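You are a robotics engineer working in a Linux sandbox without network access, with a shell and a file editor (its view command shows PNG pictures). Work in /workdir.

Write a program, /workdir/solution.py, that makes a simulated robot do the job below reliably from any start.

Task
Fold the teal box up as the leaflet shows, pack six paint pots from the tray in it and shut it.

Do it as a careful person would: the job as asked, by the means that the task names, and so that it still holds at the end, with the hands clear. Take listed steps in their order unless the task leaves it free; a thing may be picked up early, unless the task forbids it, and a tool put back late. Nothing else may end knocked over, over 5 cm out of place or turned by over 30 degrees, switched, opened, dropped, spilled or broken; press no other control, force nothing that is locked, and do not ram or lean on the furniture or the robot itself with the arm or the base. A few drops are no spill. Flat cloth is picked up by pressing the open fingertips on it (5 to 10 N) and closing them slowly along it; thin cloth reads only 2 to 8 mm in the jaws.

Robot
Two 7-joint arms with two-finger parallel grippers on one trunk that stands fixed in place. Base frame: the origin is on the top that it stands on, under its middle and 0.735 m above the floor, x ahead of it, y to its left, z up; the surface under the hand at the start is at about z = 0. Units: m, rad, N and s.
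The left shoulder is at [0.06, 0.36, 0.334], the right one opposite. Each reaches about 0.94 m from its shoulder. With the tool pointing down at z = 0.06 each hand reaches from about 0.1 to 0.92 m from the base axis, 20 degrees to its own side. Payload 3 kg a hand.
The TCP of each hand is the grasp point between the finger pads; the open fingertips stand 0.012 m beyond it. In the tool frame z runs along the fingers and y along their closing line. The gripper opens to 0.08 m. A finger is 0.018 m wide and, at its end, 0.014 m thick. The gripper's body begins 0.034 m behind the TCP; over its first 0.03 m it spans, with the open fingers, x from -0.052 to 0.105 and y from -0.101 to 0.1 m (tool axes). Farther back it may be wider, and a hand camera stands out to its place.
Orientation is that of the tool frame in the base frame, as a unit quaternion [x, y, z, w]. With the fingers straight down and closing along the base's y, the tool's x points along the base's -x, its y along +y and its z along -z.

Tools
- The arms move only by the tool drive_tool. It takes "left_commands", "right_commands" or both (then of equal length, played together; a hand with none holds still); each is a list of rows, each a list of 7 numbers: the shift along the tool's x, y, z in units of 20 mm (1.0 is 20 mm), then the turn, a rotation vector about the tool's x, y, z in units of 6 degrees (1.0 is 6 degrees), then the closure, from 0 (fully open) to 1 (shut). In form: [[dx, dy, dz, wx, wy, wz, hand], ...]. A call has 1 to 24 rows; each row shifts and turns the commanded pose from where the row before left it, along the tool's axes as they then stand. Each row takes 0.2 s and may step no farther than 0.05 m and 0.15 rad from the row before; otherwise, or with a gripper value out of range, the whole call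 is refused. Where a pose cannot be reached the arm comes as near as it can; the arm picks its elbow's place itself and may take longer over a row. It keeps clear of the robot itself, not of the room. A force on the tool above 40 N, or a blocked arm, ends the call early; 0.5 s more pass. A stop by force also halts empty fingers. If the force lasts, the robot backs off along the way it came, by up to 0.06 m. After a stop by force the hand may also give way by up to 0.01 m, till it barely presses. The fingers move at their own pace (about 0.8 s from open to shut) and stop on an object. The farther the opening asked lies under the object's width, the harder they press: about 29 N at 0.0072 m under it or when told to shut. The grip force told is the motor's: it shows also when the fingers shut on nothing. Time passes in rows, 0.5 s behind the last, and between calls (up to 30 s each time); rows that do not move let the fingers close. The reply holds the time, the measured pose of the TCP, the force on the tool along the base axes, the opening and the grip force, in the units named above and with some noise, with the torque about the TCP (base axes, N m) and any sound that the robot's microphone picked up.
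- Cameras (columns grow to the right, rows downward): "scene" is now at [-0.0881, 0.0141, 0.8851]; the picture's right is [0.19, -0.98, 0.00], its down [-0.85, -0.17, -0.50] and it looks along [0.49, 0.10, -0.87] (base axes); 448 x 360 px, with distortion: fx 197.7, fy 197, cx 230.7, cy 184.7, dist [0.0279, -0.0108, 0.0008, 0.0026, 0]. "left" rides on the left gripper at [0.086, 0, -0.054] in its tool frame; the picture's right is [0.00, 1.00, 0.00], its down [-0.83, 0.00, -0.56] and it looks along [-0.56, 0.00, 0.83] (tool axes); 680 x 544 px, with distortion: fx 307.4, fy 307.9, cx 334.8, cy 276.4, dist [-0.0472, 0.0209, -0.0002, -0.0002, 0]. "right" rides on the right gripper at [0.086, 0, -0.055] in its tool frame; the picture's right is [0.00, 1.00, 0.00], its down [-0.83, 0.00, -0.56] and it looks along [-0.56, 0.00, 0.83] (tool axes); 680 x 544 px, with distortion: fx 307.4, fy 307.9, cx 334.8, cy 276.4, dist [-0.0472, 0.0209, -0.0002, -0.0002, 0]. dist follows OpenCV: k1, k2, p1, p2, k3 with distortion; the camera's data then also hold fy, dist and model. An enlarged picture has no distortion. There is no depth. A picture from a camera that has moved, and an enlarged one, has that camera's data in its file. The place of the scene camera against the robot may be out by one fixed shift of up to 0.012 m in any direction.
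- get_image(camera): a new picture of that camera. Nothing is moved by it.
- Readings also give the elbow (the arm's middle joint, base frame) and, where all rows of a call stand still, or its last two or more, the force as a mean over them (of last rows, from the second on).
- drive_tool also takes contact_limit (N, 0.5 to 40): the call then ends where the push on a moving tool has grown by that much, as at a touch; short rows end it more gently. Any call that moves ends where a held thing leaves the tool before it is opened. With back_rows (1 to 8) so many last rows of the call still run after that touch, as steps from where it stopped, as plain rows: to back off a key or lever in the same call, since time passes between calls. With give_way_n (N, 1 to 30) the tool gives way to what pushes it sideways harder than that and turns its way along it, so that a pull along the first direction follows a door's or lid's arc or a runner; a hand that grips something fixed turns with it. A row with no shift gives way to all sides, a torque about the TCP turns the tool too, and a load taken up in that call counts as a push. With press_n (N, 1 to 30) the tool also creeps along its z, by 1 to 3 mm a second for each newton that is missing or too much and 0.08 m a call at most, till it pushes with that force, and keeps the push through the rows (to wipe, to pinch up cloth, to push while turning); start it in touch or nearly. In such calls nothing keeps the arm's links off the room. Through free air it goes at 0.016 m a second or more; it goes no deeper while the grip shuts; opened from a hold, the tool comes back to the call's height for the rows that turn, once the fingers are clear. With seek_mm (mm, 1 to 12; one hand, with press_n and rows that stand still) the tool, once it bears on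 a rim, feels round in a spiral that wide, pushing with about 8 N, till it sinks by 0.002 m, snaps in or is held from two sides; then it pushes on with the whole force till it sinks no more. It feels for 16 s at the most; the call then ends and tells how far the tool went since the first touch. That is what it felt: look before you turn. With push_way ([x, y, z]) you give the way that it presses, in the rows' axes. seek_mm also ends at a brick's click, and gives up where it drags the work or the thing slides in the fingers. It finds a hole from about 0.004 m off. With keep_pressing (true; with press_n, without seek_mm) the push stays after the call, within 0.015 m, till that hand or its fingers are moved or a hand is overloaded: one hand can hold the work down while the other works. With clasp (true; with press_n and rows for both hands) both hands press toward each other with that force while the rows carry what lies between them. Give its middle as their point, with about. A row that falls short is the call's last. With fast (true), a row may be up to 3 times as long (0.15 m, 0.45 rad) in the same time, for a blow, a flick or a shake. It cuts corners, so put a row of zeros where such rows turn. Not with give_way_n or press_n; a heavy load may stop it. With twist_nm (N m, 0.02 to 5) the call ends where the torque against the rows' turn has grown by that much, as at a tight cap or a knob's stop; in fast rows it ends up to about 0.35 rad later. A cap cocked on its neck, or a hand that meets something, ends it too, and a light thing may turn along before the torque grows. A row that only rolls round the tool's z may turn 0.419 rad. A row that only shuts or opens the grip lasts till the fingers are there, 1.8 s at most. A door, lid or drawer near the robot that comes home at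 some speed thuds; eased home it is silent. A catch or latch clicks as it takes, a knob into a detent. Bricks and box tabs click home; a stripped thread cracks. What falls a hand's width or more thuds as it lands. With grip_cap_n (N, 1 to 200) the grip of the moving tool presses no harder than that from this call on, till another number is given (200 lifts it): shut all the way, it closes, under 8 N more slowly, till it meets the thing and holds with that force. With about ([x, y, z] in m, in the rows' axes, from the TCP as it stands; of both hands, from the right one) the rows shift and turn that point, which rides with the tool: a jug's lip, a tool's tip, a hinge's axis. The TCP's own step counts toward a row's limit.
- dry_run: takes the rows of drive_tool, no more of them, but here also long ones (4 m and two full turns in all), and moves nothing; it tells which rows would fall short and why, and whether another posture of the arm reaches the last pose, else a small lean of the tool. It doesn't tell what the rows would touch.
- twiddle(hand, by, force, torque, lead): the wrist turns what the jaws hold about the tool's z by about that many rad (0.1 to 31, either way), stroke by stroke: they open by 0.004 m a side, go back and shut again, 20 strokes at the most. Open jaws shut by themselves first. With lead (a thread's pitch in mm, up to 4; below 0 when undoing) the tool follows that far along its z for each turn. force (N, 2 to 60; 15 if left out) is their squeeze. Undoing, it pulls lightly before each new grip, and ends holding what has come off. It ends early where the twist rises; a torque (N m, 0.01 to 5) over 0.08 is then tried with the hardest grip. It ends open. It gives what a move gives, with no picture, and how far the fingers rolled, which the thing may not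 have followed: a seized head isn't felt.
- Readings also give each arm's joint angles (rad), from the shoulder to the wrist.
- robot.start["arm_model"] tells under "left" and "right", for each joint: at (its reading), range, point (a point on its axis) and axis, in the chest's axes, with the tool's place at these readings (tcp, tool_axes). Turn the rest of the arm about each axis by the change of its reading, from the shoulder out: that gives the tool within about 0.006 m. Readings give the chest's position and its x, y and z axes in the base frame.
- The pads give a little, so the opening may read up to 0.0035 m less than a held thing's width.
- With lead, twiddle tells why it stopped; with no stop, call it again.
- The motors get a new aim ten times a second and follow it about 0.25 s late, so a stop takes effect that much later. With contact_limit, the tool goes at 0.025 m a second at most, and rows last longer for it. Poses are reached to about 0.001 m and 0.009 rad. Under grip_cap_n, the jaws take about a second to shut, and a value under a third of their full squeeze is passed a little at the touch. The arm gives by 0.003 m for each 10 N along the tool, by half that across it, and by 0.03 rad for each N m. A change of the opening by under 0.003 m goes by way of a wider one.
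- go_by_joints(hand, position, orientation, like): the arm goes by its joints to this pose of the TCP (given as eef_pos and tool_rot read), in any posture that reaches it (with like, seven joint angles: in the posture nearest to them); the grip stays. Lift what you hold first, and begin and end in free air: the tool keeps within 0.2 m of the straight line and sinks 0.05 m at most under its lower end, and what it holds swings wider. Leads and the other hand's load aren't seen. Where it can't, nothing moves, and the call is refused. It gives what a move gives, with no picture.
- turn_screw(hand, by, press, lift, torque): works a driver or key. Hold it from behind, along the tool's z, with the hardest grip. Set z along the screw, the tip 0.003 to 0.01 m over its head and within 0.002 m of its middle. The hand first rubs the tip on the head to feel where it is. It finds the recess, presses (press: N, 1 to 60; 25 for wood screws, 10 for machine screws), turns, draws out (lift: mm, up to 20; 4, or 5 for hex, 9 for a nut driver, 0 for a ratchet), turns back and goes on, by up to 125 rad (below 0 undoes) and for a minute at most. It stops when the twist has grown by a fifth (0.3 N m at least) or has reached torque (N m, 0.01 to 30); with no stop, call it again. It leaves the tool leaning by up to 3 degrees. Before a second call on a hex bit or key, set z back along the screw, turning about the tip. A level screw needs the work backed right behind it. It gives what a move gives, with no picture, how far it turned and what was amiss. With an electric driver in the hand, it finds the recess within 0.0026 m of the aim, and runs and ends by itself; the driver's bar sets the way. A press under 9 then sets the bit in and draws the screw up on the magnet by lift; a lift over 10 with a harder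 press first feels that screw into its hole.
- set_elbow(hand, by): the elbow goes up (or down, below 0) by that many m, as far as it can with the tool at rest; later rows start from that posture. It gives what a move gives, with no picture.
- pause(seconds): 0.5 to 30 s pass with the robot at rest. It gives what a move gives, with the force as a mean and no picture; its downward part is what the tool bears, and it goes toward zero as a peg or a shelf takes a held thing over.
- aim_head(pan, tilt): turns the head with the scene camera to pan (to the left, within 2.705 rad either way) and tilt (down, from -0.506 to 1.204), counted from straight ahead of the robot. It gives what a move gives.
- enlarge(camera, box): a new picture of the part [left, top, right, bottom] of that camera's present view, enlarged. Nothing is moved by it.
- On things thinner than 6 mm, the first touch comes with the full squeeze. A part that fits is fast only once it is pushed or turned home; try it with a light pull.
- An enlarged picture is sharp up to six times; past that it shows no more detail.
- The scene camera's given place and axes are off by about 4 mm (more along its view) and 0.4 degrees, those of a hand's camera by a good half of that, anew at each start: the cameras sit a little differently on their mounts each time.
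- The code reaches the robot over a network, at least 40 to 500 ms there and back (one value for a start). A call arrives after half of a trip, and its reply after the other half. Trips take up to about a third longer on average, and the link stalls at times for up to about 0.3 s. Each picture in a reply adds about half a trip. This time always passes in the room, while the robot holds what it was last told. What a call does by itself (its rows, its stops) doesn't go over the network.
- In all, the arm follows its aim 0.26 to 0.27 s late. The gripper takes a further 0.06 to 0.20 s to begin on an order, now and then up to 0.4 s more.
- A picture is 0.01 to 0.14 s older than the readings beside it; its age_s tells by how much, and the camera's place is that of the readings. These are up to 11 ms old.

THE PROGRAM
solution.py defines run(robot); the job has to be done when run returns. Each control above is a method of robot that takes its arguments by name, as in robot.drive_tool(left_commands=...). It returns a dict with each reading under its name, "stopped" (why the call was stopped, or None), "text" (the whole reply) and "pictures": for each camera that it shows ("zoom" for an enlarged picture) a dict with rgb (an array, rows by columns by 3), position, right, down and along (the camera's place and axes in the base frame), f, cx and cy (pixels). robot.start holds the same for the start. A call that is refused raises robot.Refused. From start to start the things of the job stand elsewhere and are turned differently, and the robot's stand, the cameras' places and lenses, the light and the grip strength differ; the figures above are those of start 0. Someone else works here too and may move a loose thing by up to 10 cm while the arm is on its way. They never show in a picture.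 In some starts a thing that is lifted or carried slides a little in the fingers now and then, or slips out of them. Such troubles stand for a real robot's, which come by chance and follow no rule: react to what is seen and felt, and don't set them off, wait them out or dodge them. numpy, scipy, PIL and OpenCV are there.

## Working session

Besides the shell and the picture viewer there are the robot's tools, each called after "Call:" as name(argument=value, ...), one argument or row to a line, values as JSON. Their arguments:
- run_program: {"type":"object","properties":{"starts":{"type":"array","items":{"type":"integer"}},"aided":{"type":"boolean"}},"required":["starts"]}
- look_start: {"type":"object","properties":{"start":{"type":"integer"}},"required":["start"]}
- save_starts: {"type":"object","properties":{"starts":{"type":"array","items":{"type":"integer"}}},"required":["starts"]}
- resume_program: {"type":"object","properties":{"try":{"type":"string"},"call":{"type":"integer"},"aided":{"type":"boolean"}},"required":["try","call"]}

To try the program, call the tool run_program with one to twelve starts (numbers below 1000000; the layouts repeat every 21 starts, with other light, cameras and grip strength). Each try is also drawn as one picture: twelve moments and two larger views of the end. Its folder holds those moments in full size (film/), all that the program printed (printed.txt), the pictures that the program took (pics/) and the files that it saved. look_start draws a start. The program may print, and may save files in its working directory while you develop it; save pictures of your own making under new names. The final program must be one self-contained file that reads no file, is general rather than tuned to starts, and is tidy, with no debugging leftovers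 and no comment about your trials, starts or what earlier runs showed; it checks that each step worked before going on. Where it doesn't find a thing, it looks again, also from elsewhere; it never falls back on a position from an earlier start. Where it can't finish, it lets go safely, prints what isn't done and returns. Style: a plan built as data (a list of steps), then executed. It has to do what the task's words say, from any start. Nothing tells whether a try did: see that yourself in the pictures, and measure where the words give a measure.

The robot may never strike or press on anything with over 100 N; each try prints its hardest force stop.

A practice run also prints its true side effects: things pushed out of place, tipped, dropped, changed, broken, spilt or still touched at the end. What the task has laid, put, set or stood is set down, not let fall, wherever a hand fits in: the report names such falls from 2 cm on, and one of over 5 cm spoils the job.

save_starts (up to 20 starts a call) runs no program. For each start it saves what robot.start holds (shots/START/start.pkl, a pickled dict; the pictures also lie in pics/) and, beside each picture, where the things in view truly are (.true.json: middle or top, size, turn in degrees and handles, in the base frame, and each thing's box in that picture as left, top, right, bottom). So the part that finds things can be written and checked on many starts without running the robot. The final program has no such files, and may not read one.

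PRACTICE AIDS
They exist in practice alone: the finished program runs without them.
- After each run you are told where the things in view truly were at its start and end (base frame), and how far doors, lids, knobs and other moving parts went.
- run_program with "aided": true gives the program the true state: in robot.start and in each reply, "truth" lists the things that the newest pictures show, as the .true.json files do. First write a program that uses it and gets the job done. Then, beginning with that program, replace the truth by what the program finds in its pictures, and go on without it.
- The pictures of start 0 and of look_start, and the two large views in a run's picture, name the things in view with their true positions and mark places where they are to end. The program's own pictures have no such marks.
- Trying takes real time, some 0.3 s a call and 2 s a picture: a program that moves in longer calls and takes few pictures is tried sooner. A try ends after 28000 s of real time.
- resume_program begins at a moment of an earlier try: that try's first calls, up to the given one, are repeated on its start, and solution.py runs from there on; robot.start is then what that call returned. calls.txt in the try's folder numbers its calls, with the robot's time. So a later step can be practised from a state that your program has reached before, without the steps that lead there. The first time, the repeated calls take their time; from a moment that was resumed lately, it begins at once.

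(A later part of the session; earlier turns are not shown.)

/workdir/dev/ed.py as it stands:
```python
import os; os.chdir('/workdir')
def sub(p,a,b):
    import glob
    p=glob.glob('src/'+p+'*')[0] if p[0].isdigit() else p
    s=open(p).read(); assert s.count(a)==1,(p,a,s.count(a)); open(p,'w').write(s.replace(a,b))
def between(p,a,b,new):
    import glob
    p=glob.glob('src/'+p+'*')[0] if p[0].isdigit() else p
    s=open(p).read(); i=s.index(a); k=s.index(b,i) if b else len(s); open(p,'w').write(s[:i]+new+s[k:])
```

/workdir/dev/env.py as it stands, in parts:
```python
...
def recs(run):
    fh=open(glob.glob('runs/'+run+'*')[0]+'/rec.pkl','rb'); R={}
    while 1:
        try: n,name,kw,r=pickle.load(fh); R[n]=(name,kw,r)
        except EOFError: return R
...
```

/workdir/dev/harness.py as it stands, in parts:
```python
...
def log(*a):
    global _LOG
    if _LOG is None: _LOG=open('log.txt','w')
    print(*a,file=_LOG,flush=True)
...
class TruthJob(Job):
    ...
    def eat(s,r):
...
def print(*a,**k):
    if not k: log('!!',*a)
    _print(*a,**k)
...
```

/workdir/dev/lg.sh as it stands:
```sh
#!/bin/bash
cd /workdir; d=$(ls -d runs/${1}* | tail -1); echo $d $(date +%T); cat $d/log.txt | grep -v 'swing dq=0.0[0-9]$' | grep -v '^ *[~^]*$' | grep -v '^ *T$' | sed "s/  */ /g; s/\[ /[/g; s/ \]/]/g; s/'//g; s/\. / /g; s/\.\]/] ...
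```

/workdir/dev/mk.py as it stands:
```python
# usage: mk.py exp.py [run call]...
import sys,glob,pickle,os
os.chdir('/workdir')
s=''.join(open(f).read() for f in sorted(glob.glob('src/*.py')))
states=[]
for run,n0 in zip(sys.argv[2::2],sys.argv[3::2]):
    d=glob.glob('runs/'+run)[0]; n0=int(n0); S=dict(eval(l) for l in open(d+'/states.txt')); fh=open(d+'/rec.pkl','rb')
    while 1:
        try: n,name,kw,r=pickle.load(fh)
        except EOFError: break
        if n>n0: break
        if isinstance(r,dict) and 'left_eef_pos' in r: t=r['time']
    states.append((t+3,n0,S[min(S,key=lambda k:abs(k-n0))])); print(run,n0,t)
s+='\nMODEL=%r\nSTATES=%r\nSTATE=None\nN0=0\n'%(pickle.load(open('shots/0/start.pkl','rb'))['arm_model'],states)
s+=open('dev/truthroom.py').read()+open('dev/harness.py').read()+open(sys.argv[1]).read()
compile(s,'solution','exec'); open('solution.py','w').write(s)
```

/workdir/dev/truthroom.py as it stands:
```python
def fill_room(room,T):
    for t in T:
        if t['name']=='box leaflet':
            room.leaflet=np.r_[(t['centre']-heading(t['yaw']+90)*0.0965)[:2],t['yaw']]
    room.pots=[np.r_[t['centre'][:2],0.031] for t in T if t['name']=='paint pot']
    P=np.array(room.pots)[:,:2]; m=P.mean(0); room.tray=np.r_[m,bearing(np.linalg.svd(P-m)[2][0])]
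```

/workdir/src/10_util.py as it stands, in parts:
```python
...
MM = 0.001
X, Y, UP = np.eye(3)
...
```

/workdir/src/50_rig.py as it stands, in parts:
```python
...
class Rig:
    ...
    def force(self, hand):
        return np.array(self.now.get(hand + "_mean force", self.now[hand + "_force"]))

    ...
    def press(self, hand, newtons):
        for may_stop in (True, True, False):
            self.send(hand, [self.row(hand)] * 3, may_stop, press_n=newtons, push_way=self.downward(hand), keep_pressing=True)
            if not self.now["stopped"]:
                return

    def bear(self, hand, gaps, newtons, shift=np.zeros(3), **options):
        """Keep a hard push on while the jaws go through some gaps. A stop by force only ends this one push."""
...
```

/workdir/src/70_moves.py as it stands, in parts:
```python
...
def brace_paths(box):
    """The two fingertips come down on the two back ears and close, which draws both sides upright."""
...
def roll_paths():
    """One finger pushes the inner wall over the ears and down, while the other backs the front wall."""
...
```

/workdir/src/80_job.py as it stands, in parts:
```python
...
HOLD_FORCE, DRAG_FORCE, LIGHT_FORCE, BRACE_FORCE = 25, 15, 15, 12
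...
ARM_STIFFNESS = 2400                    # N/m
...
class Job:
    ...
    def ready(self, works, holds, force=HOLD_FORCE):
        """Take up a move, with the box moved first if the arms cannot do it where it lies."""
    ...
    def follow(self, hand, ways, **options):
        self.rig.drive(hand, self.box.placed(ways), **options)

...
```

Call:
resume_program(
  try="067_start34",
  call=337,
  aided=true,
)

```text
start 34: the program ran to its end; ended at 572 s after 31 calls; force stops 1, the hardest at 40 N; side effects: paint box front is still touched; paint box inner is still touched; paint box right back ear is still touched; paint box left back ear is still touched; paint box roll is still touched; picture: runs/068_start34/film.png
truly, at the start (base frame, m): teal box middle [0.054, 0.179, 0.002], turned -91.0 degrees; paint pot middle [0.248, -0.069, 0.018], turned 99.0 degrees; teal box inside top [0.056, 0.179, 0.003], turned -91.0 degrees; paint pot middle [0.181, -0.087, 0.018], turned 87.0 degrees; paint pot middle [0.132, -0.171, 0.018], turned 101.0 degrees; paint pot middle [0.199, -0.153, 0.018], turned 113.0 degrees; paint pot middle [0.113, -0.106, 0.018], turned 115.0 degrees; paint pot middle [0.267, -0.134, 0.018], turned 85.0 degrees; box leaflet middle [0.54, 0.057, 0.133], turned -97.0 degrees; teal box lid flap middle [0.346, 0.172, 0.002], turned to 0.0 degrees (shut 90.0, open 0.0); teal box lid middle [0.254, 0.174, 0.002], turned to 0.0 degrees (shut 90.0, open 0.0); teal box left lid wing middle [0.259, 0.273, 0.002], turned to 0.0 degrees (shut 90.0, open 0.0); folded blue t-shirt middle [0.275, -0.517, 0.031], turned -89.0 degrees; teal box right lid wing middle [0.255, 0.075, 0.002], turned to 0.0 degrees (shut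 90.0, open 0.0); folded green t-shirt middle [0.278, -0.513, 0.01], turned -91.0 degrees
truly, at the end (base frame, m): teal box middle [0.34, 0.201, 0.001], turned -6.0 degrees; paint pot middle [0.248, -0.069, 0.018], turned 99.0 degrees; teal box inside top [0.34, 0.203, 0.003], turned -6.0 degrees; paint pot middle [0.181, -0.087, 0.018], turned 87.0 degrees; paint pot middle [0.132, -0.171, 0.018], turned 101.0 degrees; paint pot middle [0.199, -0.153, 0.018], turned 113.0 degrees; paint pot middle [0.113, -0.106, 0.018], turned 115.0 degrees; paint pot middle [0.267, -0.134, 0.018], turned 85.0 degrees; teal box inner wall middle [0.333, 0.138, 0.029], turned to 75.0 degrees (shut 90.0, open 0.0); teal box front wall middle [0.332, 0.124, 0.027], turned to 88.7 degrees (shut 90.0, open 0.0); teal box wall top middle [0.332, 0.127, 0.053], turned to 88.2 degrees (shut 90.0, open 0.0); teal box back wall middle [0.35, 0.303, 0.002], turned to 0.2 degrees (shut 90.0, open 0.0); teal box right front ear middle [0.386, 0.122, 0.026], turned to 89.6 degrees (shut 90.0, open 0.0); teal box left front ear middle [0.278, 0.134, 0.026], turned to 89.5 degrees (shut 90.0, open 0.0); teal box right back ear middle [0.405, 0.28, 0.026], turned to 65.9 degrees (shut 90.0, open 0.0); teal box left back ear middle [0.291, 0.292, 0.026], turned to 65.1 degrees (shut 90.0, open 0.0)
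truly, parts that move: teal box lid flap turns from 90 (shut) to 0 (open) degrees: 0 at the start, 0 to 0.2 on the way, 0.2 at the end; teal box lid turns from 90 (shut) to 0 (open) degrees: 0 at the start, -0.1 to 1.6 on the way, -0.1 at the end; teal box left lid wing turns from 90 (shut) to 0 (open) degrees: 0 at the start, 0 to 0.1 on the way, 0.1 at the end; teal box right lid wing turns from 90 (shut) to 0 (open) degrees: 0 at the start, 0 to 0.2 on the way, 0.2 at the end; teal box left back ear turns from 90 (shut) to 0 (open) degrees: 0 at the start, -1.5 to 143.1 on the way, 65.1 at the end; teal box back wall turns from 90 (shut) to 0 (open) degrees: -0 at the start, -2.1 to 2.7 on the way, 0.2 at the end; teal box right back ear turns from 90 (shut) to 0 (open) degrees: 0 at the start, -5.5 to 143.8 on the way, 65.9 at the end; teal box right side turns from 90 (shut) to 0 (open) degrees: -0 at the start, -0 to 137.4 on the way, 89.4 at the end
```

```bash
cd /workdir && dev/lg.sh 068
```

```text
runs/068_start34 00:00:13
 opt l c1.81 p[0 91] cam90 lean[-0 21] gap42
 opt r c0.59 p[0 -170] cam0 lean[-0 -0] gap36
344 t537 l [-0 91.2 96.7] F [-0.1 0.2 0.2] M o79.9 h0
345 t538 r [-0.1 -203.1 122.3] F [-0 0 -0.1] M o36.0 h0
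 T @[340 205 -6] RBE=74 LBE=72 IW=25 RS=67 FW=48
349 t542 l [0.5 92.2 55.6] F [0.4 2.2 8.5] M o40.8 h0
350 t543 l [0.3 92.9 54.3] F [0.3 2.7 10.2] M o40.8 h-0
351 t549 r [-0 -82.5 87] F [-0.8 -4.4 1.8] M o35.0 h13
352 t553 r [0.1 -65.2 28] F [-0.1 -2.3 4.9] M o26.9 h12
 T @[340 204 -6] IW=57 FW=90 WT=97 RFE=90 LFE=90 RBE=70 LBE=69
354 t556 r [0.3 -63.8 19.5] F [-2.9 -9.2 22.2] M o28.2 h12
 T @[340 204 -6] IW=60
356 t557 l [0.1 95.1 53.8] F [0.5 8.8 12.1] M o43.4 h28
357 t560 r [0.4 -64.8 19.4] F [-2.2 -8.6 26.9] M o26.7 h12
 T @[340 204 -6] IW=63 WT=96 RBE=69 LBE=68
359 t561 r [0.4 -66 19.2] F [-1.1 0.9 9.8] M o25.3 h12
360 t562 r [0.4 -67 19.6] F [-0.4 2.7 8.7] M o25.0 h12
361 t564 r [0.2 -69.2 19.8] F [-0.3 2.9 8.7] M o23.9 h11
 T @[340 202 -6] IW=72 FW=89 WT=90 RBE=67 LBE=66
363 t566 r [0.4 -67.2 19.9] F [0 2.7 7.7] M o23.4 h12
 T @[339 201 -6] IW=73
365 t568 r [0.5 -66.8 19.9] F [-3.2 -7 26.7] M o23.4 h11
366 t570 r [0.6 -66.9 19.9] F [-3.4 -8 28] M o23.0 h12
367 t572 r [0.7 -66.9 20] F [-3.3 -8.1 28.1] M o23.1 h12
 T @[340 201 -6] IW=75 WT=88
```

```bash
cd /workdir && cat > dev/x.py <<'E'
def main(j):
    j.step=12; rig=j.rig
    hand, (down, over, leave) = j.ready(roll_paths(), brace_paths(j.box), BRACE_FORCE)
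    rig.heard=''
    def T(): j.eat(j.spy.get_image(camera=hand))
    j.follow(hand, down + over[:4]); T()
    for w in over[4:-1]: j.follow(hand,[w]); T()
    inward=j.box.axes[:,1]
    rig.gap[j.holding]=47; rig.press(j.holding,BRACE_FORCE)
    for g in (22,18,14,10):
        rig.bear(hand,[g]*4,None,-2*MM*inward+1*MM*UP)
    T()
    rig.bear(hand,[0]*6,None); T(); log(rig.now[hand+'_grip_force'])
    rig.bear(hand,[0]*6,None,3*MM*UP); T()
    rig.bear(hand,[6]*8,28)
    rig.bear(hand,[10]*6,28)
    rig.bear(hand,[16]*6,28); T()
E
python3 dev/mk.py dev/x.py 067_start34 337; python3 - <<'E'
exec(open('/workdir/dev/env.py').read())
for s in (8,21,26,27,33,34,35,37):
    R=recs('067_start%d'%s); g=max(r[2].get('right_grip_force',0) for r in R.values() if isinstance(r[2],dict))
    S=[eval(l)[1]['folds'] for l in open('runs/067_start%d/states.txt'%s)]
    print(s,g,[[round(S[k].get(n,0)) for n in('front wall','wall top','inner wall')] for k in (10,11)])
E
```

```text
067_start34 337 522.5
8 31.7 [[0, 0, 22], [47, 0, 29]]
21 22.7 [[0, 0, 22], [48, 0, 26]]
26 38.7 [[0, 0, 20], [48, 0, 21]]
27 44.8 [[0, 0, 21], [48, 0, 22]]
33 44.4 [[0, 0, 20], [49, 0, 22]]
34 25.5 [[0, 0, 18], [48, 0, 25]]
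35 28.3 [[0, 0, 20], [49, 0, 24]]
37 33.4 [[0, 0, 20], [48, 0, 27]]
```

Call:
resume_program(
  try="067_start34",
  call=337,
  aided=true,
)

```text
start 34: the program ran to its end; ended at 576 s after 40 calls; force stops 0; side effects: paint box front is still touched; paint box inner is still touched; paint box right back ear is still touched; paint box left back ear is still touched; paint box roll is still touched; picture: runs/069_start34/film.png
truly, at the start (base frame, m): teal box middle [0.054, 0.179, 0.002], turned -91.0 degrees; paint pot middle [0.248, -0.069, 0.018], turned 99.0 degrees; teal box inside top [0.056, 0.179, 0.003], turned -91.0 degrees; paint pot middle [0.181, -0.087, 0.018], turned 87.0 degrees; paint pot middle [0.132, -0.171, 0.018], turned 101.0 degrees; paint pot middle [0.199, -0.153, 0.018], turned 113.0 degrees; paint pot middle [0.113, -0.106, 0.018], turned 115.0 degrees; paint pot middle [0.267, -0.134, 0.018], turned 85.0 degrees; box leaflet middle [0.54, 0.057, 0.133], turned -97.0 degrees; teal box lid flap middle [0.346, 0.172, 0.002], turned to 0.0 degrees (shut 90.0, open 0.0); teal box lid middle [0.254, 0.174, 0.002], turned to 0.0 degrees (shut 90.0, open 0.0); teal box left lid wing middle [0.259, 0.273, 0.002], turned to 0.0 degrees (shut 90.0, open 0.0); folded blue t-shirt middle [0.275, -0.517, 0.031], turned -89.0 degrees; teal box right lid wing middle [0.255, 0.075, 0.002], turned to 0.0 degrees (shut 90.0, open 0.0); folded green t-shirt middle [0.278, -0.513, 0.01], turned -91.0 degrees
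truly, at the end (base frame, m): teal box middle [0.34, 0.198, 0.001], turned -6.0 degrees; paint pot middle [0.248, -0.069, 0.018], turned 99.0 degrees; teal box inside top [0.34, 0.2, 0.003], turned -6.0 degrees; paint pot middle [0.181, -0.087, 0.018], turned 87.0 degrees; paint pot middle [0.132, -0.171, 0.018], turned 101.0 degrees; paint pot middle [0.199, -0.153, 0.018], turned 113.0 degrees; paint pot middle [0.113, -0.106, 0.018], turned 115.0 degrees; paint pot middle [0.267, -0.134, 0.018], turned 85.0 degrees; teal box inner wall middle [0.334, 0.136, 0.029], turned to 72.3 degrees (shut 90.0, open 0.0); teal box front wall middle [0.332, 0.121, 0.027], turned to 88.8 degrees (shut 90.0, open 0.0); teal box wall top middle [0.332, 0.124, 0.053], turned to 90.0 degrees (shut 90.0, open 0.0); teal box back wall middle [0.35, 0.3, 0.002], turned to 0.2 degrees (shut 90.0, open 0.0); teal box left front ear middle [0.279, 0.13, 0.026], turned to 89.6 degrees (shut 90.0, open 0.0); teal box right front ear middle [0.386, 0.12, 0.026], turned to 89.6 degrees (shut 90.0, open 0.0); teal box right back ear middle [0.406, 0.278, 0.026], turned to 63.5 degrees (shut 90.0, open 0.0); teal box left back ear middle [0.291, 0.289, 0.026], turned to 63.1 degrees (shut 90.0, open 0.0)
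truly, parts that move: teal box lid flap turns from 90 (shut) to 0 (open) degrees: 0 at the start, 0 to 0.2 on the way, 0.2 at the end; teal box lid turns from 90 (shut) to 0 (open) degrees: 0 at the start, -0.1 to 0 on the way, -0.1 at the end; teal box left lid wing turns from 90 (shut) to 0 (open) degrees: 0 at the start, 0 to 0.1 on the way, 0.1 at the end; teal box right lid wing turns from 90 (shut) to 0 (open) degrees: 0 at the start, 0 to 0 on the way, 0 at the end; teal box inner wall turns from 90 (shut) to 0 (open) degrees: 24.7 at the start, 24.6 to 98.3 on the way, 72.3 at the end; teal box left back ear turns from 90 (shut) to 0 (open) degrees: 72.4 at the start, 63.1 to 73.1 on the way, 63.1 at the end; teal box wall top turns from 90 (shut) to 0 (open) degrees: 1.4 at the start, 1.4 to 97.3 on the way, 90 at the end; teal box back wall turns from 90 (shut) to 0 (open) degrees: 0.1 at the start, 0.1 to 2.4 on the way, 0.2 at the end
```

```bash
cd /workdir && dev/lg.sh 069
```

```text
runs/069_start34 00:04:01
 opt l c1.81 p[0 91] cam90 lean[-0 21] gap42
 opt r c0.59 p[0 -170] cam0 lean[-0 -0] gap36
344 t537 l [-0.3 91.1 96.6] F [-0.1 0.2 0.2] M o79.9 h0
345 t538 r [0 -202.9 121.9] F [-0 0 -0.1] M o36.0 h0
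 T @[340 205 -6] RBE=74 LBE=72 IW=25 RS=67 FW=48
349 t542 l [0.7 91.8 55.4] F [0.1 2.2 9] M o40.3 h0
350 t543 l [0.4 91.9 54.6] F [-0.2 2.7 10.5] M o40.5 h-0
351 t549 r [0.3 -82.5 86.9] F [-1.7 -4.3 2.2] M o35.0 h12
352 t550 r [0.4 -73.1 83.5] F [0.8 -3.8 2.5] M o35.1 h13
 T @[340 205 -6] tilt1 WT=21 IW=52 FW=90 RBE=72 RFE=90 LFE=90
354 t552 r [0.3 -66 72.1] F [0.8 -2.3 3.4] M o35.5 h13
 T @[340 205 -6] WT=34 IW=56 LBE=71
356 t553 r [-0.5 -64 58.1] F [1 -0.7 3.7] M o36.1 h11
 T @[340 205 -6] WT=59
358 t554 r [-0.5 -63.2 45.9] F [-0.7 0.6 3] M o33.2 h11
 T @[340 205 -6] WT=79
360 t556 r [-0.2 -65.1 36.9] F [2.5 -0.2 2.8] M o26.2 h12
 T @[340 205 -6] IW=54 WT=95 RBE=71
362 t557 r [-0.4 -65.5 28.9] F [0.2 -0.8 2.5] M o26.3 h12
 T @[340 203 -6] IW=57 WT=97 LBE=69
364 t559 l [0.9 95.4 53.8] F [0.3 6.5 12.8] M o44.4 h1
365 t561 r [-0.3 -66.6 29.3] F [-0.4 -1.9 1.7] M o23.7 h15
366 t563 r [-0.1 -68.7 31.5] F [0.1 -2.4 1.7] M o21.6 h12
367 t564 r [0 -70 32.7] F [-0.3 -0.9 1.2] M o19.2 h12
368 t566 r [-0.1 -72.2 33.9] F [-0.6 0 2.8] M o17.0 h12
 T @[340 202 -6] tilt1 IW=87 FW=89 WT=80 BW=2 RBE=68 LBE=67
370 t568 r [-0.1 -70.7 33.9] F [-0.3 -0.3 2.8] M o16.4 h11
 T @[340 201 -6] tilt1 IW=88
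22.6
372 t570 r [-0.3 -70.5 36.2] F [-0.2 -3.9 1.6] M o15.3 h12
 T @[340 201 -6] tilt2 IW=94 WT=76
374 t573 r [-0 -70.7 28.3] F [-4.2 -15.3 27] M o15.1 h12
375 t574 r [0.1 -70.8 27.4] F [-2.8 -14.7 27.3] M o15.3 h12
376 t576 r [-0.7 -69.4 20] F [-3.8 -9.6 23.5] M o24.0 h11
 T @[340 198 -6] IW=72 WT=90 BW=0 RBE=64 LBE=63
```

```bash
cd /workdir && python3 - <<'E'
exec(open('/workdir/dev/ed.py').read())
between('70','    (-48, 59, 36, (91, 11, 78))','\n\n\ndef front_paths','''    (-42, 58, 38, (91, 11, 82)), (-46, 48, 33, (91, 13, 100)), (-54, 45, 25, (91, 16, 110)), (-61, 44, 18, (91, 22, 118)),
    (-72, 44, 0, (91, 35, 124))]''')
E
cat > dev/x.py <<'E'
def main(j):
    j.step=12; rig=j.rig
    hand, (down, over, leave) = j.ready(roll_paths(), brace_paths(j.box), BRACE_FORCE)
    rig.heard=''
    def T(): j.eat(j.spy.get_image(camera=hand))
    j.follow(hand, down + over[:-1]); T()
    j.follow(hand, over[-1:],rest=4,grip_cap_n=22); T()
    inward=j.box.axes[:,1]
    rig.bear(hand,[18]*4,None,3*MM*inward); T()
    rig.bear(hand,[18]*12,28,-20*MM*UP)
    rig.gap[j.holding]=47; rig.press(j.holding,BRACE_FORCE)
    rig.bear(hand,[18]*5,28); T()
    rig.bear(hand,[7.5]*5,18,-4*MM*inward)
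    for f in (10,4,28,10,28):
        rig.bear(hand,[7.5]*5,f)
    T()
    rig.bear(hand,[18]*6,28); T()
E
python3 dev/mk.py dev/x.py 067_start34 337
```

```text
067_start34 337 522.5
```

Call:
resume_program(
  try="067_start34",
  call=337,
  aided=true,
)

```text
start 34: the program ran to its end; ended at 574 s after 33 calls; force stops 0; side effects: paint box front is still touched; paint box roll is still touched; paint box inner is still touched; paint box right back ear is still touched; paint box left back ear is still touched; picture: runs/070_start34/film.png
truly, at the start (base frame, m): teal box middle [0.054, 0.179, 0.002], turned -91.0 degrees; paint pot middle [0.248, -0.069, 0.018], turned 99.0 degrees; teal box inside top [0.056, 0.179, 0.003], turned -91.0 degrees; paint pot middle [0.181, -0.087, 0.018], turned 87.0 degrees; paint pot middle [0.132, -0.171, 0.018], turned 101.0 degrees; paint pot middle [0.199, -0.153, 0.018], turned 113.0 degrees; paint pot middle [0.113, -0.106, 0.018], turned 115.0 degrees; paint pot middle [0.267, -0.134, 0.018], turned 85.0 degrees; box leaflet middle [0.54, 0.057, 0.133], turned -97.0 degrees; teal box lid flap middle [0.346, 0.172, 0.002], turned to 0.0 degrees (shut 90.0, open 0.0); teal box lid middle [0.254, 0.174, 0.002], turned to 0.0 degrees (shut 90.0, open 0.0); teal box left lid wing middle [0.259, 0.273, 0.002], turned to 0.0 degrees (shut 90.0, open 0.0); folded blue t-shirt middle [0.275, -0.517, 0.031], turned -89.0 degrees; teal box right lid wing middle [0.255, 0.075, 0.002], turned to 0.0 degrees (shut 90.0, open 0.0); folded green t-shirt middle [0.278, -0.513, 0.01], turned -91.0 degrees
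truly, at the end (base frame, m): teal box middle [0.34, 0.204, 0.001], turned -6.0 degrees; paint pot middle [0.248, -0.069, 0.018], turned 99.0 degrees; teal box inside top [0.34, 0.206, 0.003], turned -6.0 degrees; paint pot middle [0.181, -0.087, 0.018], turned 87.0 degrees; paint pot middle [0.132, -0.171, 0.018], turned 101.0 degrees; paint pot middle [0.199, -0.153, 0.018], turned 113.0 degrees; paint pot middle [0.113, -0.106, 0.018], turned 115.0 degrees; paint pot middle [0.267, -0.134, 0.018], turned 85.0 degrees; teal box wall top middle [0.333, 0.128, 0.056], turned to 22.4 degrees (shut 90.0, open 0.0); teal box inner wall middle [0.335, 0.151, 0.047], turned to 98.3 degrees (shut 90.0, open 0.0); teal box front wall middle [0.332, 0.127, 0.027], turned to 88.1 degrees (shut 90.0, open 0.0); teal box back wall middle [0.351, 0.306, 0.002], turned to 0.2 degrees (shut 90.0, open 0.0); teal box right back ear middle [0.406, 0.281, 0.027], turned to 69.9 degrees (shut 90.0, open 0.0); teal box left back ear middle [0.291, 0.293, 0.027], turned to 68.8 degrees (shut 90.0, open 0.0); teal box right front ear middle [0.388, 0.126, 0.027], turned to 89.5 degrees (shut 90.0, open 0.0); teal box left front ear middle [0.278, 0.137, 0.027], turned to 89.5 degrees (shut 90.0, open 0.0)
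truly, parts that move: teal box lid flap turns from 90 (shut) to 0 (open) degrees: 0 at the start, 0 to 0.2 on the way, 0.2 at the end; teal box lid turns from 90 (shut) to 0 (open) degrees: 0 at the start, -0.1 to 0 on the way, -0.1 at the end; teal box left lid wing turns from 90 (shut) to 0 (open) degrees: 0 at the start, 0 to 0.1 on the way, 0.1 at the end; teal box right lid wing turns from 90 (shut) to 0 (open) degrees: 0 at the start, 0 to 0 on the way, 0 at the end; teal box inner wall turns from 90 (shut) to 0 (open) degrees: 24.7 at the start, 24.6 to 122.9 on the way, 98.3 at the end; teal box left back ear turns from 90 (shut) to 0 (open) degrees: 72.4 at the start, 68.4 to 72.8 on the way, 68.8 at the end; teal box wall top turns from 90 (shut) to 0 (open) degrees: 1.4 at the start, 1.4 to 29.8 on the way, 22.4 at the end; teal box back wall turns from 90 (shut) to 0 (open) degrees: 0.1 at the start, 0.1 to 2.1 on the way, 0.2 at the end
```

```bash
cd /workdir && dev/lg.sh 070 | tail -n +7
```

```text
349 t542 l [0.4 91.9 55.6] F [0.1 2.9 8.1] M o40.8 h0
350 t543 l [0.3 92.2 54.7] F [-0.1 2.4 9.8] M o40.3 h0
351 t548 r [-0.1 -82.6 87.1] F [-0.9 -4.8 2] M o34.9 h11
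352 t552 r [0.4 -66.8 64.6] F [-0.3 -2.6 18.4] M o20.4 h12
 T @[340 204 -6] WT=30 IW=84 FW=90 RBE=70 LBE=69 LFE=90 RFE=90
354 t554 r [0.2 -72 64.3] F [-2.8 -7.5 21.4] M o8.8 h12
 T @[340 205 -6] WT=25 IW=123
356 t556 r [0 -66.9 64.2] F [-2.2 -2.5 18.8] M o19.6 h12
 T @[340 204 -6] WT=21 IW=95
358 t559 r [0.2 -66.4 64] F [-4.7 -6.3 32.5] M o20.2 h12
359 t560 l [0.1 94.3 54.5] F [-0.2 7.3 13.2] M o44.0 h27
360 t562 r [0.2 -66.5 64] F [-3 -4.8 28.1] M o20.4 h12
362 t564 r [-0.1 -71.6 64.4] F [-1.8 -3.5 15.8] M o10.2 h13
363 t566 r [-0.1 -72 64.5] F [-0.2 -1 10.6] M o10.1 h12
364 t567 r [-0.3 -72.8 64.4] F [0.3 -0.6 4.8] M o10.1 h12
365 t569 r [-0.2 -71.9 64.4] F [-2.1 -7.2 24.7] M o10.1 h12
366 t570 r [-0.1 -72.1 64.5] F [0.4 -1.5 11.5] M o10.0 h12
367 t572 r [-0.2 -71.9 64.4] F [-2.3 -7.8 26] M o10.1 h12
 T @[340 204 -6] WT=22 IW=119
369 t574 r [-0.2 -69.7 64.2] F [-1.7 -1.5 27.1] M o18.0 h12
 T @[340 204 -6] IW=98 FW=88
```

```bash
cd /workdir && python3 - <<'E'
exec(open('/workdir/dev/ed.py').read())
between('70','    (-42, 58, 38, (91, 11, 82))','\n\n\ndef front_paths','''    (-46, 58, 40, (91, 11, 82)), (-46, 48, 40, (91, 13, 100)), (-50, 42, 34, (91, 16, 110)), (-60, 42, 21, (91, 22, 118)),
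    (-72, 42, 0, (91, 35, 124))]''')
E
python3 dev/mk.py dev/x.py 067_start34 337
```

```text
067_start34 337 522.5
```

Call:
resume_program(
  try="067_start34",
  call=337,
  aided=true,
)

```text
start 34: the program ran to its end; ended at 575 s after 33 calls; force stops 0; side effects: paint box front is still touched; paint box right back ear is still touched; paint box left back ear is still touched; paint box roll is still touched; picture: runs/071_start34/film.png
truly, at the start (base frame, m): teal box middle [0.054, 0.179, 0.002], turned -91.0 degrees; paint pot middle [0.248, -0.069, 0.018], turned 99.0 degrees; teal box inside top [0.056, 0.179, 0.003], turned -91.0 degrees; paint pot middle [0.181, -0.087, 0.018], turned 87.0 degrees; paint pot middle [0.132, -0.171, 0.018], turned 101.0 degrees; paint pot middle [0.199, -0.153, 0.018], turned 113.0 degrees; paint pot middle [0.113, -0.106, 0.018], turned 115.0 degrees; paint pot middle [0.267, -0.134, 0.018], turned 85.0 degrees; box leaflet middle [0.54, 0.057, 0.133], turned -97.0 degrees; teal box lid flap middle [0.346, 0.172, 0.002], turned to 0.0 degrees (shut 90.0, open 0.0); teal box lid middle [0.254, 0.174, 0.002], turned to 0.0 degrees (shut 90.0, open 0.0); teal box left lid wing middle [0.259, 0.273, 0.002], turned to 0.0 degrees (shut 90.0, open 0.0); folded blue t-shirt middle [0.275, -0.517, 0.031], turned -89.0 degrees; teal box right lid wing middle [0.255, 0.075, 0.002], turned to 0.0 degrees (shut 90.0, open 0.0); folded green t-shirt middle [0.278, -0.513, 0.01], turned -91.0 degrees
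truly, at the end (base frame, m): teal box middle [0.34, 0.202, 0.001], turned -6.0 degrees; paint pot middle [0.248, -0.069, 0.018], turned 99.0 degrees; teal box inside top [0.34, 0.204, 0.003], turned -6.0 degrees; paint pot middle [0.181, -0.087, 0.018], turned 87.0 degrees; paint pot middle [0.132, -0.171, 0.018], turned 101.0 degrees; paint pot middle [0.199, -0.153, 0.018], turned 113.0 degrees; paint pot middle [0.113, -0.106, 0.018], turned 115.0 degrees; paint pot middle [0.267, -0.134, 0.018], turned 85.0 degrees; teal box inner wall middle [0.333, 0.137, 0.03], turned to 98.2 degrees (shut 90.0, open 0.0); teal box front wall middle [0.332, 0.126, 0.027], turned to 90.5 degrees (shut 90.0, open 0.0); teal box wall top middle [0.332, 0.13, 0.054], turned to 72.5 degrees (shut 90.0, open 0.0); teal box back wall middle [0.35, 0.304, 0.002], turned to 0.2 degrees (shut 90.0, open 0.0); teal box right front ear middle [0.386, 0.124, 0.027], turned to 90.0 degrees (shut 90.0, open 0.0); teal box left front ear middle [0.278, 0.135, 0.027], turned to 90.0 degrees (shut 90.0, open 0.0); teal box right back ear middle [0.405, 0.28, 0.027], turned to 67.2 degrees (shut 90.0, open 0.0); teal box left back ear middle [0.291, 0.292, 0.027], turned to 66.3 degrees (shut 90.0, open 0.0)
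truly, parts that move: teal box lid flap turns from 90 (shut) to 0 (open) degrees: 0 at the start, 0 to 0.2 on the way, 0.2 at the end; teal box lid turns from 90 (shut) to 0 (open) degrees: 0 at the start, -0.1 to 0 on the way, -0.1 at the end; teal box left lid wing turns from 90 (shut) to 0 (open) degrees: 0 at the start, 0 to 0.1 on the way, 0.1 at the end; teal box right lid wing turns from 90 (shut) to 0 (open) degrees: 0 at the start, 0 to 0 on the way, 0 at the end; teal box inner wall turns from 90 (shut) to 0 (open) degrees: 24.7 at the start, 24.6 to 114.8 on the way, 98.2 at the end; teal box left back ear turns from 90 (shut) to 0 (open) degrees: 72.4 at the start, 66.1 to 72.6 on the way, 66.3 at the end; teal box wall top turns from 90 (shut) to 0 (open) degrees: 1.4 at the start, 1.4 to 81 on the way, 72.5 at the end; teal box back wall turns from 90 (shut) to 0 (open) degrees: 0.1 at the start, 0.1 to 2.2 on the way, 0.2 at the end
```

```bash
cd /workdir && dev/lg.sh 071 | tail -n +7
```

```text
349 t542 l [0.3 92.6 55.2] F [0.1 3.1 8.4] M o40.6 h0
350 t543 l [0.2 92.6 54.7] F [0.7 2.7 10] M o40.3 h0
351 t549 r [0.1 -82.4 87.2] F [-1.2 -4.3 2.4] M o35.0 h12
352 t552 r [0.3 -68.7 56.4] F [0.1 -0.6 6.6] M o22.3 h12
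 T @[340 205 -6] WT=67 IW=65 FW=88 RFE=90 LFE=90 RBE=71 LBE=70
354 t554 r [0.2 -72.9 55.9] F [-0.3 -5.3 7] M o8.3 h12
 T @[340 204 -6] WT=65 IW=115 FW=90
356 t555 r [0.2 -68.8 54.9] F [0.5 -2.1 3.3] M o18.5 h10
 T @[340 204 -6] WT=52 IW=92
358 t559 r [0.3 -67.9 21.9] F [-3.9 -9.7 31.1] M o20.5 h11
359 t560 l [0.9 94.6 53.9] F [-1.4 7.2 13.6] M o44.0 h27
360 t562 r [0.3 -67.8 20.6] F [-3 -8.7 28.4] M o20.5 h13
 T @[340 204 -6] IW=86 FW=89 WT=81
362 t564 r [0.4 -68.4 20.8] F [-1.3 3.4 17.6] M o19.7 h12
363 t566 r [0.2 -70.2 21.1] F [0.2 4.4 10.8] M o19.0 h12
364 t568 r [0.1 -72.4 21.3] F [0.2 1.6 5.4] M o17.3 h12
365 t570 r [0.2 -72.4 21.3] F [-3.4 -10.8 25.7] M o16.9 h11
366 t571 r [0.2 -72.6 21.4] F [-0.7 -4.8 11.5] M o16.3 h11
367 t573 r [0.2 -72.6 21.4] F [-3.1 -11.3 25.9] M o16.0 h11
 T @[340 202 -6] IW=97 WT=74 RBE=67 LBE=66
369 t575 r [0.3 -68.7 21.4] F [-3 -8.1 27.7] M o18.7 h11
 T @[340 202 -6] IW=98 FW=90 WT=72
```

```bash
cd /workdir && cat > dev/x.py <<'E'
def main(j):
    j.step=12; rig=j.rig
    hand, (down, over, leave) = j.ready(roll_paths(), brace_paths(j.box), BRACE_FORCE)
    rig.heard=''
    def T(): j.eat(j.spy.get_image(camera=hand))
    j.follow(hand, down + over,rest=3); T()
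    inward=j.box.axes[:,1]
    rig.gap[j.holding]=47; rig.press(j.holding,BRACE_FORCE)
    rig.bear(hand,[24]*4,None,5*MM*inward)
    j.follow(hand,[over[-1]._replace(p=np.array([over[-1].p[0],-67,28]),gap=24)]); T()
    rig.bear(hand,[0]*6,None,-4*MM*inward,grip_cap_n=10)
    rig.bear(hand,[0]*6,None); T()
    for f in (8,14,20,26,30):
        rig.bear(hand,[0]*8,f); log(rig.now[hand+'_grip_force'])
    T()
    rig.bear(hand,[18]*6,28); T()
E
python3 dev/mk.py dev/x.py 067_start34 337
```

```text
067_start34 337 522.5
```

Call:
resume_program(
  try="067_start34",
  call=337,
  aided=true,
)

```text
start 34: the program ran to its end; ended at 578 s after 31 calls; force stops 0; side effects: paint box right back ear is still touched; paint box left back ear is still touched; paint box roll is still touched; picture: runs/072_start34/film.png
truly, at the start (base frame, m): teal box middle [0.054, 0.179, 0.002], turned -91.0 degrees; paint pot middle [0.248, -0.069, 0.018], turned 99.0 degrees; teal box inside top [0.056, 0.179, 0.003], turned -91.0 degrees; paint pot middle [0.181, -0.087, 0.018], turned 87.0 degrees; paint pot middle [0.132, -0.171, 0.018], turned 101.0 degrees; paint pot middle [0.199, -0.153, 0.018], turned 113.0 degrees; paint pot middle [0.113, -0.106, 0.018], turned 115.0 degrees; paint pot middle [0.267, -0.134, 0.018], turned 85.0 degrees; box leaflet middle [0.54, 0.057, 0.133], turned -97.0 degrees; teal box lid flap middle [0.346, 0.172, 0.002], turned to 0.0 degrees (shut 90.0, open 0.0); teal box lid middle [0.254, 0.174, 0.002], turned to 0.0 degrees (shut 90.0, open 0.0); teal box left lid wing middle [0.259, 0.273, 0.002], turned to 0.0 degrees (shut 90.0, open 0.0); folded blue t-shirt middle [0.275, -0.517, 0.031], turned -89.0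 degrees; teal box right lid wing middle [0.255, 0.075, 0.002], turned to 0.0 degrees (shut 90.0, open 0.0); folded green t-shirt middle [0.278, -0.513, 0.01], turned -91.0 degrees
truly, at the end (base frame, m): teal box middle [0.34, 0.205, 0.001], turned -6.0 degrees; paint pot middle [0.248, -0.069, 0.018], turned 99.0 degrees; teal box inside top [0.34, 0.206, 0.003], turned -6.0 degrees; paint pot middle [0.181, -0.087, 0.018], turned 87.0 degrees; paint pot middle [0.132, -0.171, 0.018], turned 101.0 degrees; paint pot middle [0.199, -0.153, 0.018], turned 113.0 degrees; paint pot middle [0.113, -0.106, 0.018], turned 115.0 degrees; paint pot middle [0.267, -0.134, 0.018], turned 85.0 degrees; teal box front wall middle [0.333, 0.129, 0.027], turned to 90.6 degrees (shut 90.0, open 0.0); teal box inner wall middle [0.333, 0.136, 0.03], turned to 107.9 degrees (shut 90.0, open 0.0); teal box wall top middle [0.333, 0.132, 0.054], turned to 69.2 degrees (shut 90.0, open 0.0); teal box back wall middle [0.351, 0.307, 0.002], turned to 0.2 degrees (shut 90.0, open 0.0); teal box right front ear middle [0.387, 0.127, 0.027], turned to 90.8 degrees (shut 90.0, open 0.0); teal box left front ear middle [0.278, 0.138, 0.027], turned to 90.8 degrees (shut 90.0, open 0.0); teal box right back ear middle [0.405, 0.282, 0.027], turned to 70.0 degrees (shut 90.0, open 0.0); teal box left back ear middle [0.292, 0.293, 0.027], turned to 69.3 degrees (shut 90.0, open 0.0)
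truly, parts that move: teal box lid flap turns from 90 (shut) to 0 (open) degrees: 0 at the start, 0 to 0.2 on the way, 0.2 at the end; teal box lid turns from 90 (shut) to 0 (open) degrees: 0 at the start, -0.1 to 0 on the way, -0.1 at the end; teal box left lid wing turns from 90 (shut) to 0 (open) degrees: 0 at the start, 0 to 0.1 on the way, 0.1 at the end; teal box right lid wing turns from 90 (shut) to 0 (open) degrees: 0 at the start, 0 to 0 on the way, 0 at the end; teal box inner wall turns from 90 (shut) to 0 (open) degrees: 24.7 at the start, 24.6 to 122.8 on the way, 107.9 at the end; teal box left back ear turns from 90 (shut) to 0 (open) degrees: 72.4 at the start, 67.4 to 73 on the way, 69.3 at the end; teal box wall top turns from 90 (shut) to 0 (open) degrees: 1.4 at the start, 1.4 to 69.2 on the way, 69.2 at the end; teal box back wall turns from 90 (shut) to 0 (open) degrees: 0.1 at the start, 0.1 to 2.5 on the way, 0.2 at the end
```

```bash
cd /workdir && dev/lg.sh 072 | tail -n +7
```

```text
349 t542 l [0.7 92 55.3] F [-2 1.8 8.2] M o41.0 h0
350 t543 l [0.2 92.4 54.4] F [0.1 2.9 10.3] M o40.5 h-0
351 t549 r [0.1 -82.6 87.5] F [-1.6 -5 2] M o34.9 h12
352 t553 r [0.2 -73.6 56.8] F [0.6 -7.7 8.1] M o8.3 h12
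 T @[340 205 -6] WT=61 IW=119 FW=90 RFE=90 LFE=90 RBE=70 LBE=70
354 t555 l [0 94.8 53.1] F [0.3 8.8 11.8] M o43.3 h9
355 t556 r [-0.1 -67.4 54.4] F [0.1 -1.5 -0.4] M o24.3 h13
356 t559 r [0.5 -70.2 27.1] F [-0.3 -10.3 5.3] M o16.7 h12
 T @[340 204 -6] IW=109 FW=89 WT=50 LBE=68
358 t562 r [0.2 -72 26.9] F [-2.2 -7 3.9] M o11.7 h12
359 t564 r [0.3 -72.2 26.9] F [-0.6 -7.9 3.9] M o11.0 h12
 T @[340 204 -6] FW=90 IW=122 WT=54
361 t566 r [0.6 -72.6 26.6] F [-1.1 -10.2 7.7] M o10.1 h12
9.5
362 t569 r [0.8 -72.6 23] F [-1.5 -11.7 11.8] M o10.1 h12
10.3
363 t571 r [0.9 -72.4 22.9] F [-3.4 -14.5 19.8] M o10.2 h12
9.5
364 t573 r [1.1 -72 22.6] F [-2.4 -15.3 25] M o10.3 h12
10.6
365 t575 r [1 -71.7 21.9] F [-3.1 -17.2 29.3] M o11.5 h12
10.3
 T @[340 205 -6] IW=108 WT=69
367 t577 r [0.7 -70.7 21.6] F [-3.1 -13.4 27.3] M o18.0 h12
```

```bash
cd /workdir && python3 - <<'E'
exec(open('/workdir/dev/env.py').read())
R=recs('072')
for n in (355,356): print(n,len(R[n][1]['right_commands']),np.round(R[n][1]['right_commands'][0],3),np.round(R[n][1]['right_commands'][-1],3),R[n][2]['right_opening'],R[n][2]['right_grip_force'])
E
cat > dev/x.py <<'E'
def main(j):
    j.step=12; rig=j.rig
    hand, (down, over, leave) = j.ready(roll_paths(), brace_paths(j.box), BRACE_FORCE)
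    rig.heard=''
    def T(): j.eat(j.spy.get_image(camera=hand))
    j.follow(hand, down + over,rest=3); T()
    inward=j.box.axes[:,1]
    rig.gap[j.holding]=47; rig.press(j.holding,BRACE_FORCE)
    rig.bear(hand,[24]*4,None,5*MM*inward)
    j.follow(hand,[over[-1]._replace(p=np.array([over[-1].p[0],-68,28]),gap=24)]); T()
    rig.bear(hand,[0]*8,None,-5*MM*inward,grip_cap_n=12)
    for f in (8,14,20,25,30,30):
        ease=np.clip((rig.force(hand)@inward+1)/ARM_STIFFNESS,-3*MM,3*MM)
        rig.bear(hand,[0]*8,f,ease*inward)
    T()
    rig.bear(hand,[18]*6,28); T()
E
python3 dev/mk.py dev/x.py 067_start34 337
```

```text
355 4 [ 0.    -0.062  0.     0.     0.     0.     0.7  ] [ 0.    -0.062  0.     0.     0.     0.     0.7  ] 0.0243 3.2
356 7 [ 0.001 -0.003  0.189  0.003 -0.     0.003  0.7  ] [ 0.001 -0.003  0.189  0.003 -0.     0.003  0.7  ] 0.0167 6.5
067_start34 337 522.5
```

Call:
resume_program(
  try="067_start34",
  call=337,
  aided=true,
)

```text
start 34: the program ran to its end; ended at 577 s after 30 calls; force stops 0; side effects: paint box right back ear is still touched; paint box left back ear is still touched; paint box roll is still touched; picture: runs/073_start34/film.png
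truly, at the start (base frame, m): teal box middle [0.054, 0.179, 0.002], turned -91.0 degrees; paint pot middle [0.248, -0.069, 0.018], turned 99.0 degrees; teal box inside top [0.056, 0.179, 0.003], turned -91.0 degrees; paint pot middle [0.181, -0.087, 0.018], turned 87.0 degrees; paint pot middle [0.132, -0.171, 0.018], turned 101.0 degrees; paint pot middle [0.199, -0.153, 0.018], turned 113.0 degrees; paint pot middle [0.113, -0.106, 0.018], turned 115.0 degrees; paint pot middle [0.267, -0.134, 0.018], turned 85.0 degrees; box leaflet middle [0.54, 0.057, 0.133], turned -97.0 degrees; teal box lid flap middle [0.346, 0.172, 0.002], turned to 0.0 degrees (shut 90.0, open 0.0); teal box lid middle [0.254, 0.174, 0.002], turned to 0.0 degrees (shut 90.0, open 0.0); teal box left lid wing middle [0.259, 0.273, 0.002], turned to 0.0 degrees (shut 90.0, open 0.0); folded blue t-shirt middle [0.275, -0.517, 0.031], turned -89.0 degrees; teal box right lid wing middle [0.255, 0.075, 0.002], turned to 0.0 degrees (shut 90.0, open 0.0); folded green t-shirt middle [0.278, -0.513, 0.01], turned -91.0 degrees
truly, at the end (base frame, m): teal box middle [0.34, 0.202, 0.001], turned -6.0 degrees; paint pot middle [0.248, -0.069, 0.018], turned 99.0 degrees; teal box inside top [0.34, 0.204, 0.003], turned -6.0 degrees; paint pot middle [0.181, -0.087, 0.018], turned 87.0 degrees; paint pot middle [0.132, -0.171, 0.018], turned 101.0 degrees; paint pot middle [0.199, -0.153, 0.018], turned 113.0 degrees; paint pot middle [0.113, -0.106, 0.018], turned 115.0 degrees; paint pot middle [0.267, -0.134, 0.018], turned 85.0 degrees; teal box inner wall middle [0.333, 0.133, 0.027], turned to 89.8 degrees (shut 90.0, open 0.0); teal box front wall middle [0.332, 0.126, 0.027],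 turned to 89.8 degrees (shut 90.0, open 0.0); teal box wall top middle [0.332, 0.129, 0.053], turned to 89.4 degrees (shut 90.0, open 0.0); teal box back wall middle [0.35, 0.304, 0.002], turned to 0.2 degrees (shut 90.0, open 0.0); teal box right front ear middle [0.386, 0.124, 0.027], turned to 89.6 degrees (shut 90.0, open 0.0); teal box left front ear middle [0.278, 0.135, 0.027], turned to 89.6 degrees (shut 90.0, open 0.0); teal box right back ear middle [0.405, 0.28, 0.027], turned to 67.8 degrees (shut 90.0, open 0.0); teal box left back ear middle [0.291, 0.292, 0.027], turned to 67.7 degrees (shut 90.0, open 0.0)
truly, parts that move: teal box lid flap turns from 90 (shut) to 0 (open) degrees: 0 at the start, 0 to 0.2 on the way, 0.2 at the end; teal box lid turns from 90 (shut) to 0 (open) degrees: 0 at the start, -0.1 to 0 on the way, -0.1 at the end; teal box left lid wing turns from 90 (shut) to 0 (open) degrees: 0 at the start, 0 to 0.1 on the way, 0.1 at the end; teal box right lid wing turns from 90 (shut) to 0 (open) degrees: 0 at the start, 0 to 0 on the way, 0 at the end; teal box inner wall turns from 90 (shut) to 0 (open) degrees: 24.7 at the start, 24.6 to 109.8 on the way, 89.8 at the end; teal box left back ear turns from 90 (shut) to 0 (open) degrees: 72.4 at the start, 67.6 to 72.9 on the way, 67.7 at the end; teal box wall top turns from 90 (shut) to 0 (open) degrees: 1.4 at the start, 1.4 to 89.4 on the way, 89.4 at the end; teal box back wall turns from 90 (shut) to 0 (open) degrees: 0.1 at the start, 0.1 to 2.3 on the way, 0.2 at the end
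```

```bash
cd /workdir && dev/lg.sh 073 | tail -n +7
```

```text
 T @[340 205 -6] RBE=74 LBE=72 IW=25 RS=67 FW=48
349 t542 l [0.3 92.4 55.4] F [-0.2 3.3 8.7] M o40.7 h0
350 t543 l [0.1 92.8 54.3] F [0.6 2.9 10.4] M o40.3 h0
351 t549 r [0.3 -82.8 87.5] F [-1 -3.5 0.9] M o35.2 h14
352 t553 r [0.4 -72.4 56.3] F [-0.7 -5.4 7.3] M o11.0 h12
 T @[340 204 -6] WT=78 IW=87 FW=90 RFE=90 LFE=90 RBE=70 LBE=70
354 t554 l [1 94.6 54.3] F [-1.1 6.9 13] M o43.7 h7
355 t556 r [-0.1 -66.5 54.6] F [1.8 0.1 1.6] M o24.3 h12
356 t558 r [0.3 -67.9 27.3] F [-0.6 1.1 0.1] M o24.2 h13
 T @[340 203 -6] IW=83 FW=88 WT=77 RBE=69 LBE=69
358 t561 r [0.7 -72 26.9] F [1.4 -0.8 1.5] M o14.3 h12
359 t564 r [0.7 -73.4 26.8] F [-0.6 -5.4 8.1] M o10.1 h11
360 t566 r [0.9 -74.4 23.8] F [-1.1 -6.8 11.7] M o9.4 h11
361 t569 r [1.1 -74.6 21.2] F [-1 -4.6 18.9] M o9.4 h11
362 t571 r [1.2 -74.6 20.7] F [-0.1 -2.3 23.2] M o9.5 h12 heard: click, click
363 t573 r [1.2 -74.5 20.7] F [-1.6 -3.2 29.3] M o9.5 h12
364 t575 r [1.3 -74.4 20.4] F [-0.9 -0.1 30.2] M o9.5 h13
 T @[340 202 -6] FW=90 IW=98 WT=83 LBE=68
366 t577 r [0.9 -72.7 19.6] F [-0.1 0.4 27.6] M o18.7 h12
 T @[340 202 -6] IW=90 WT=89
```

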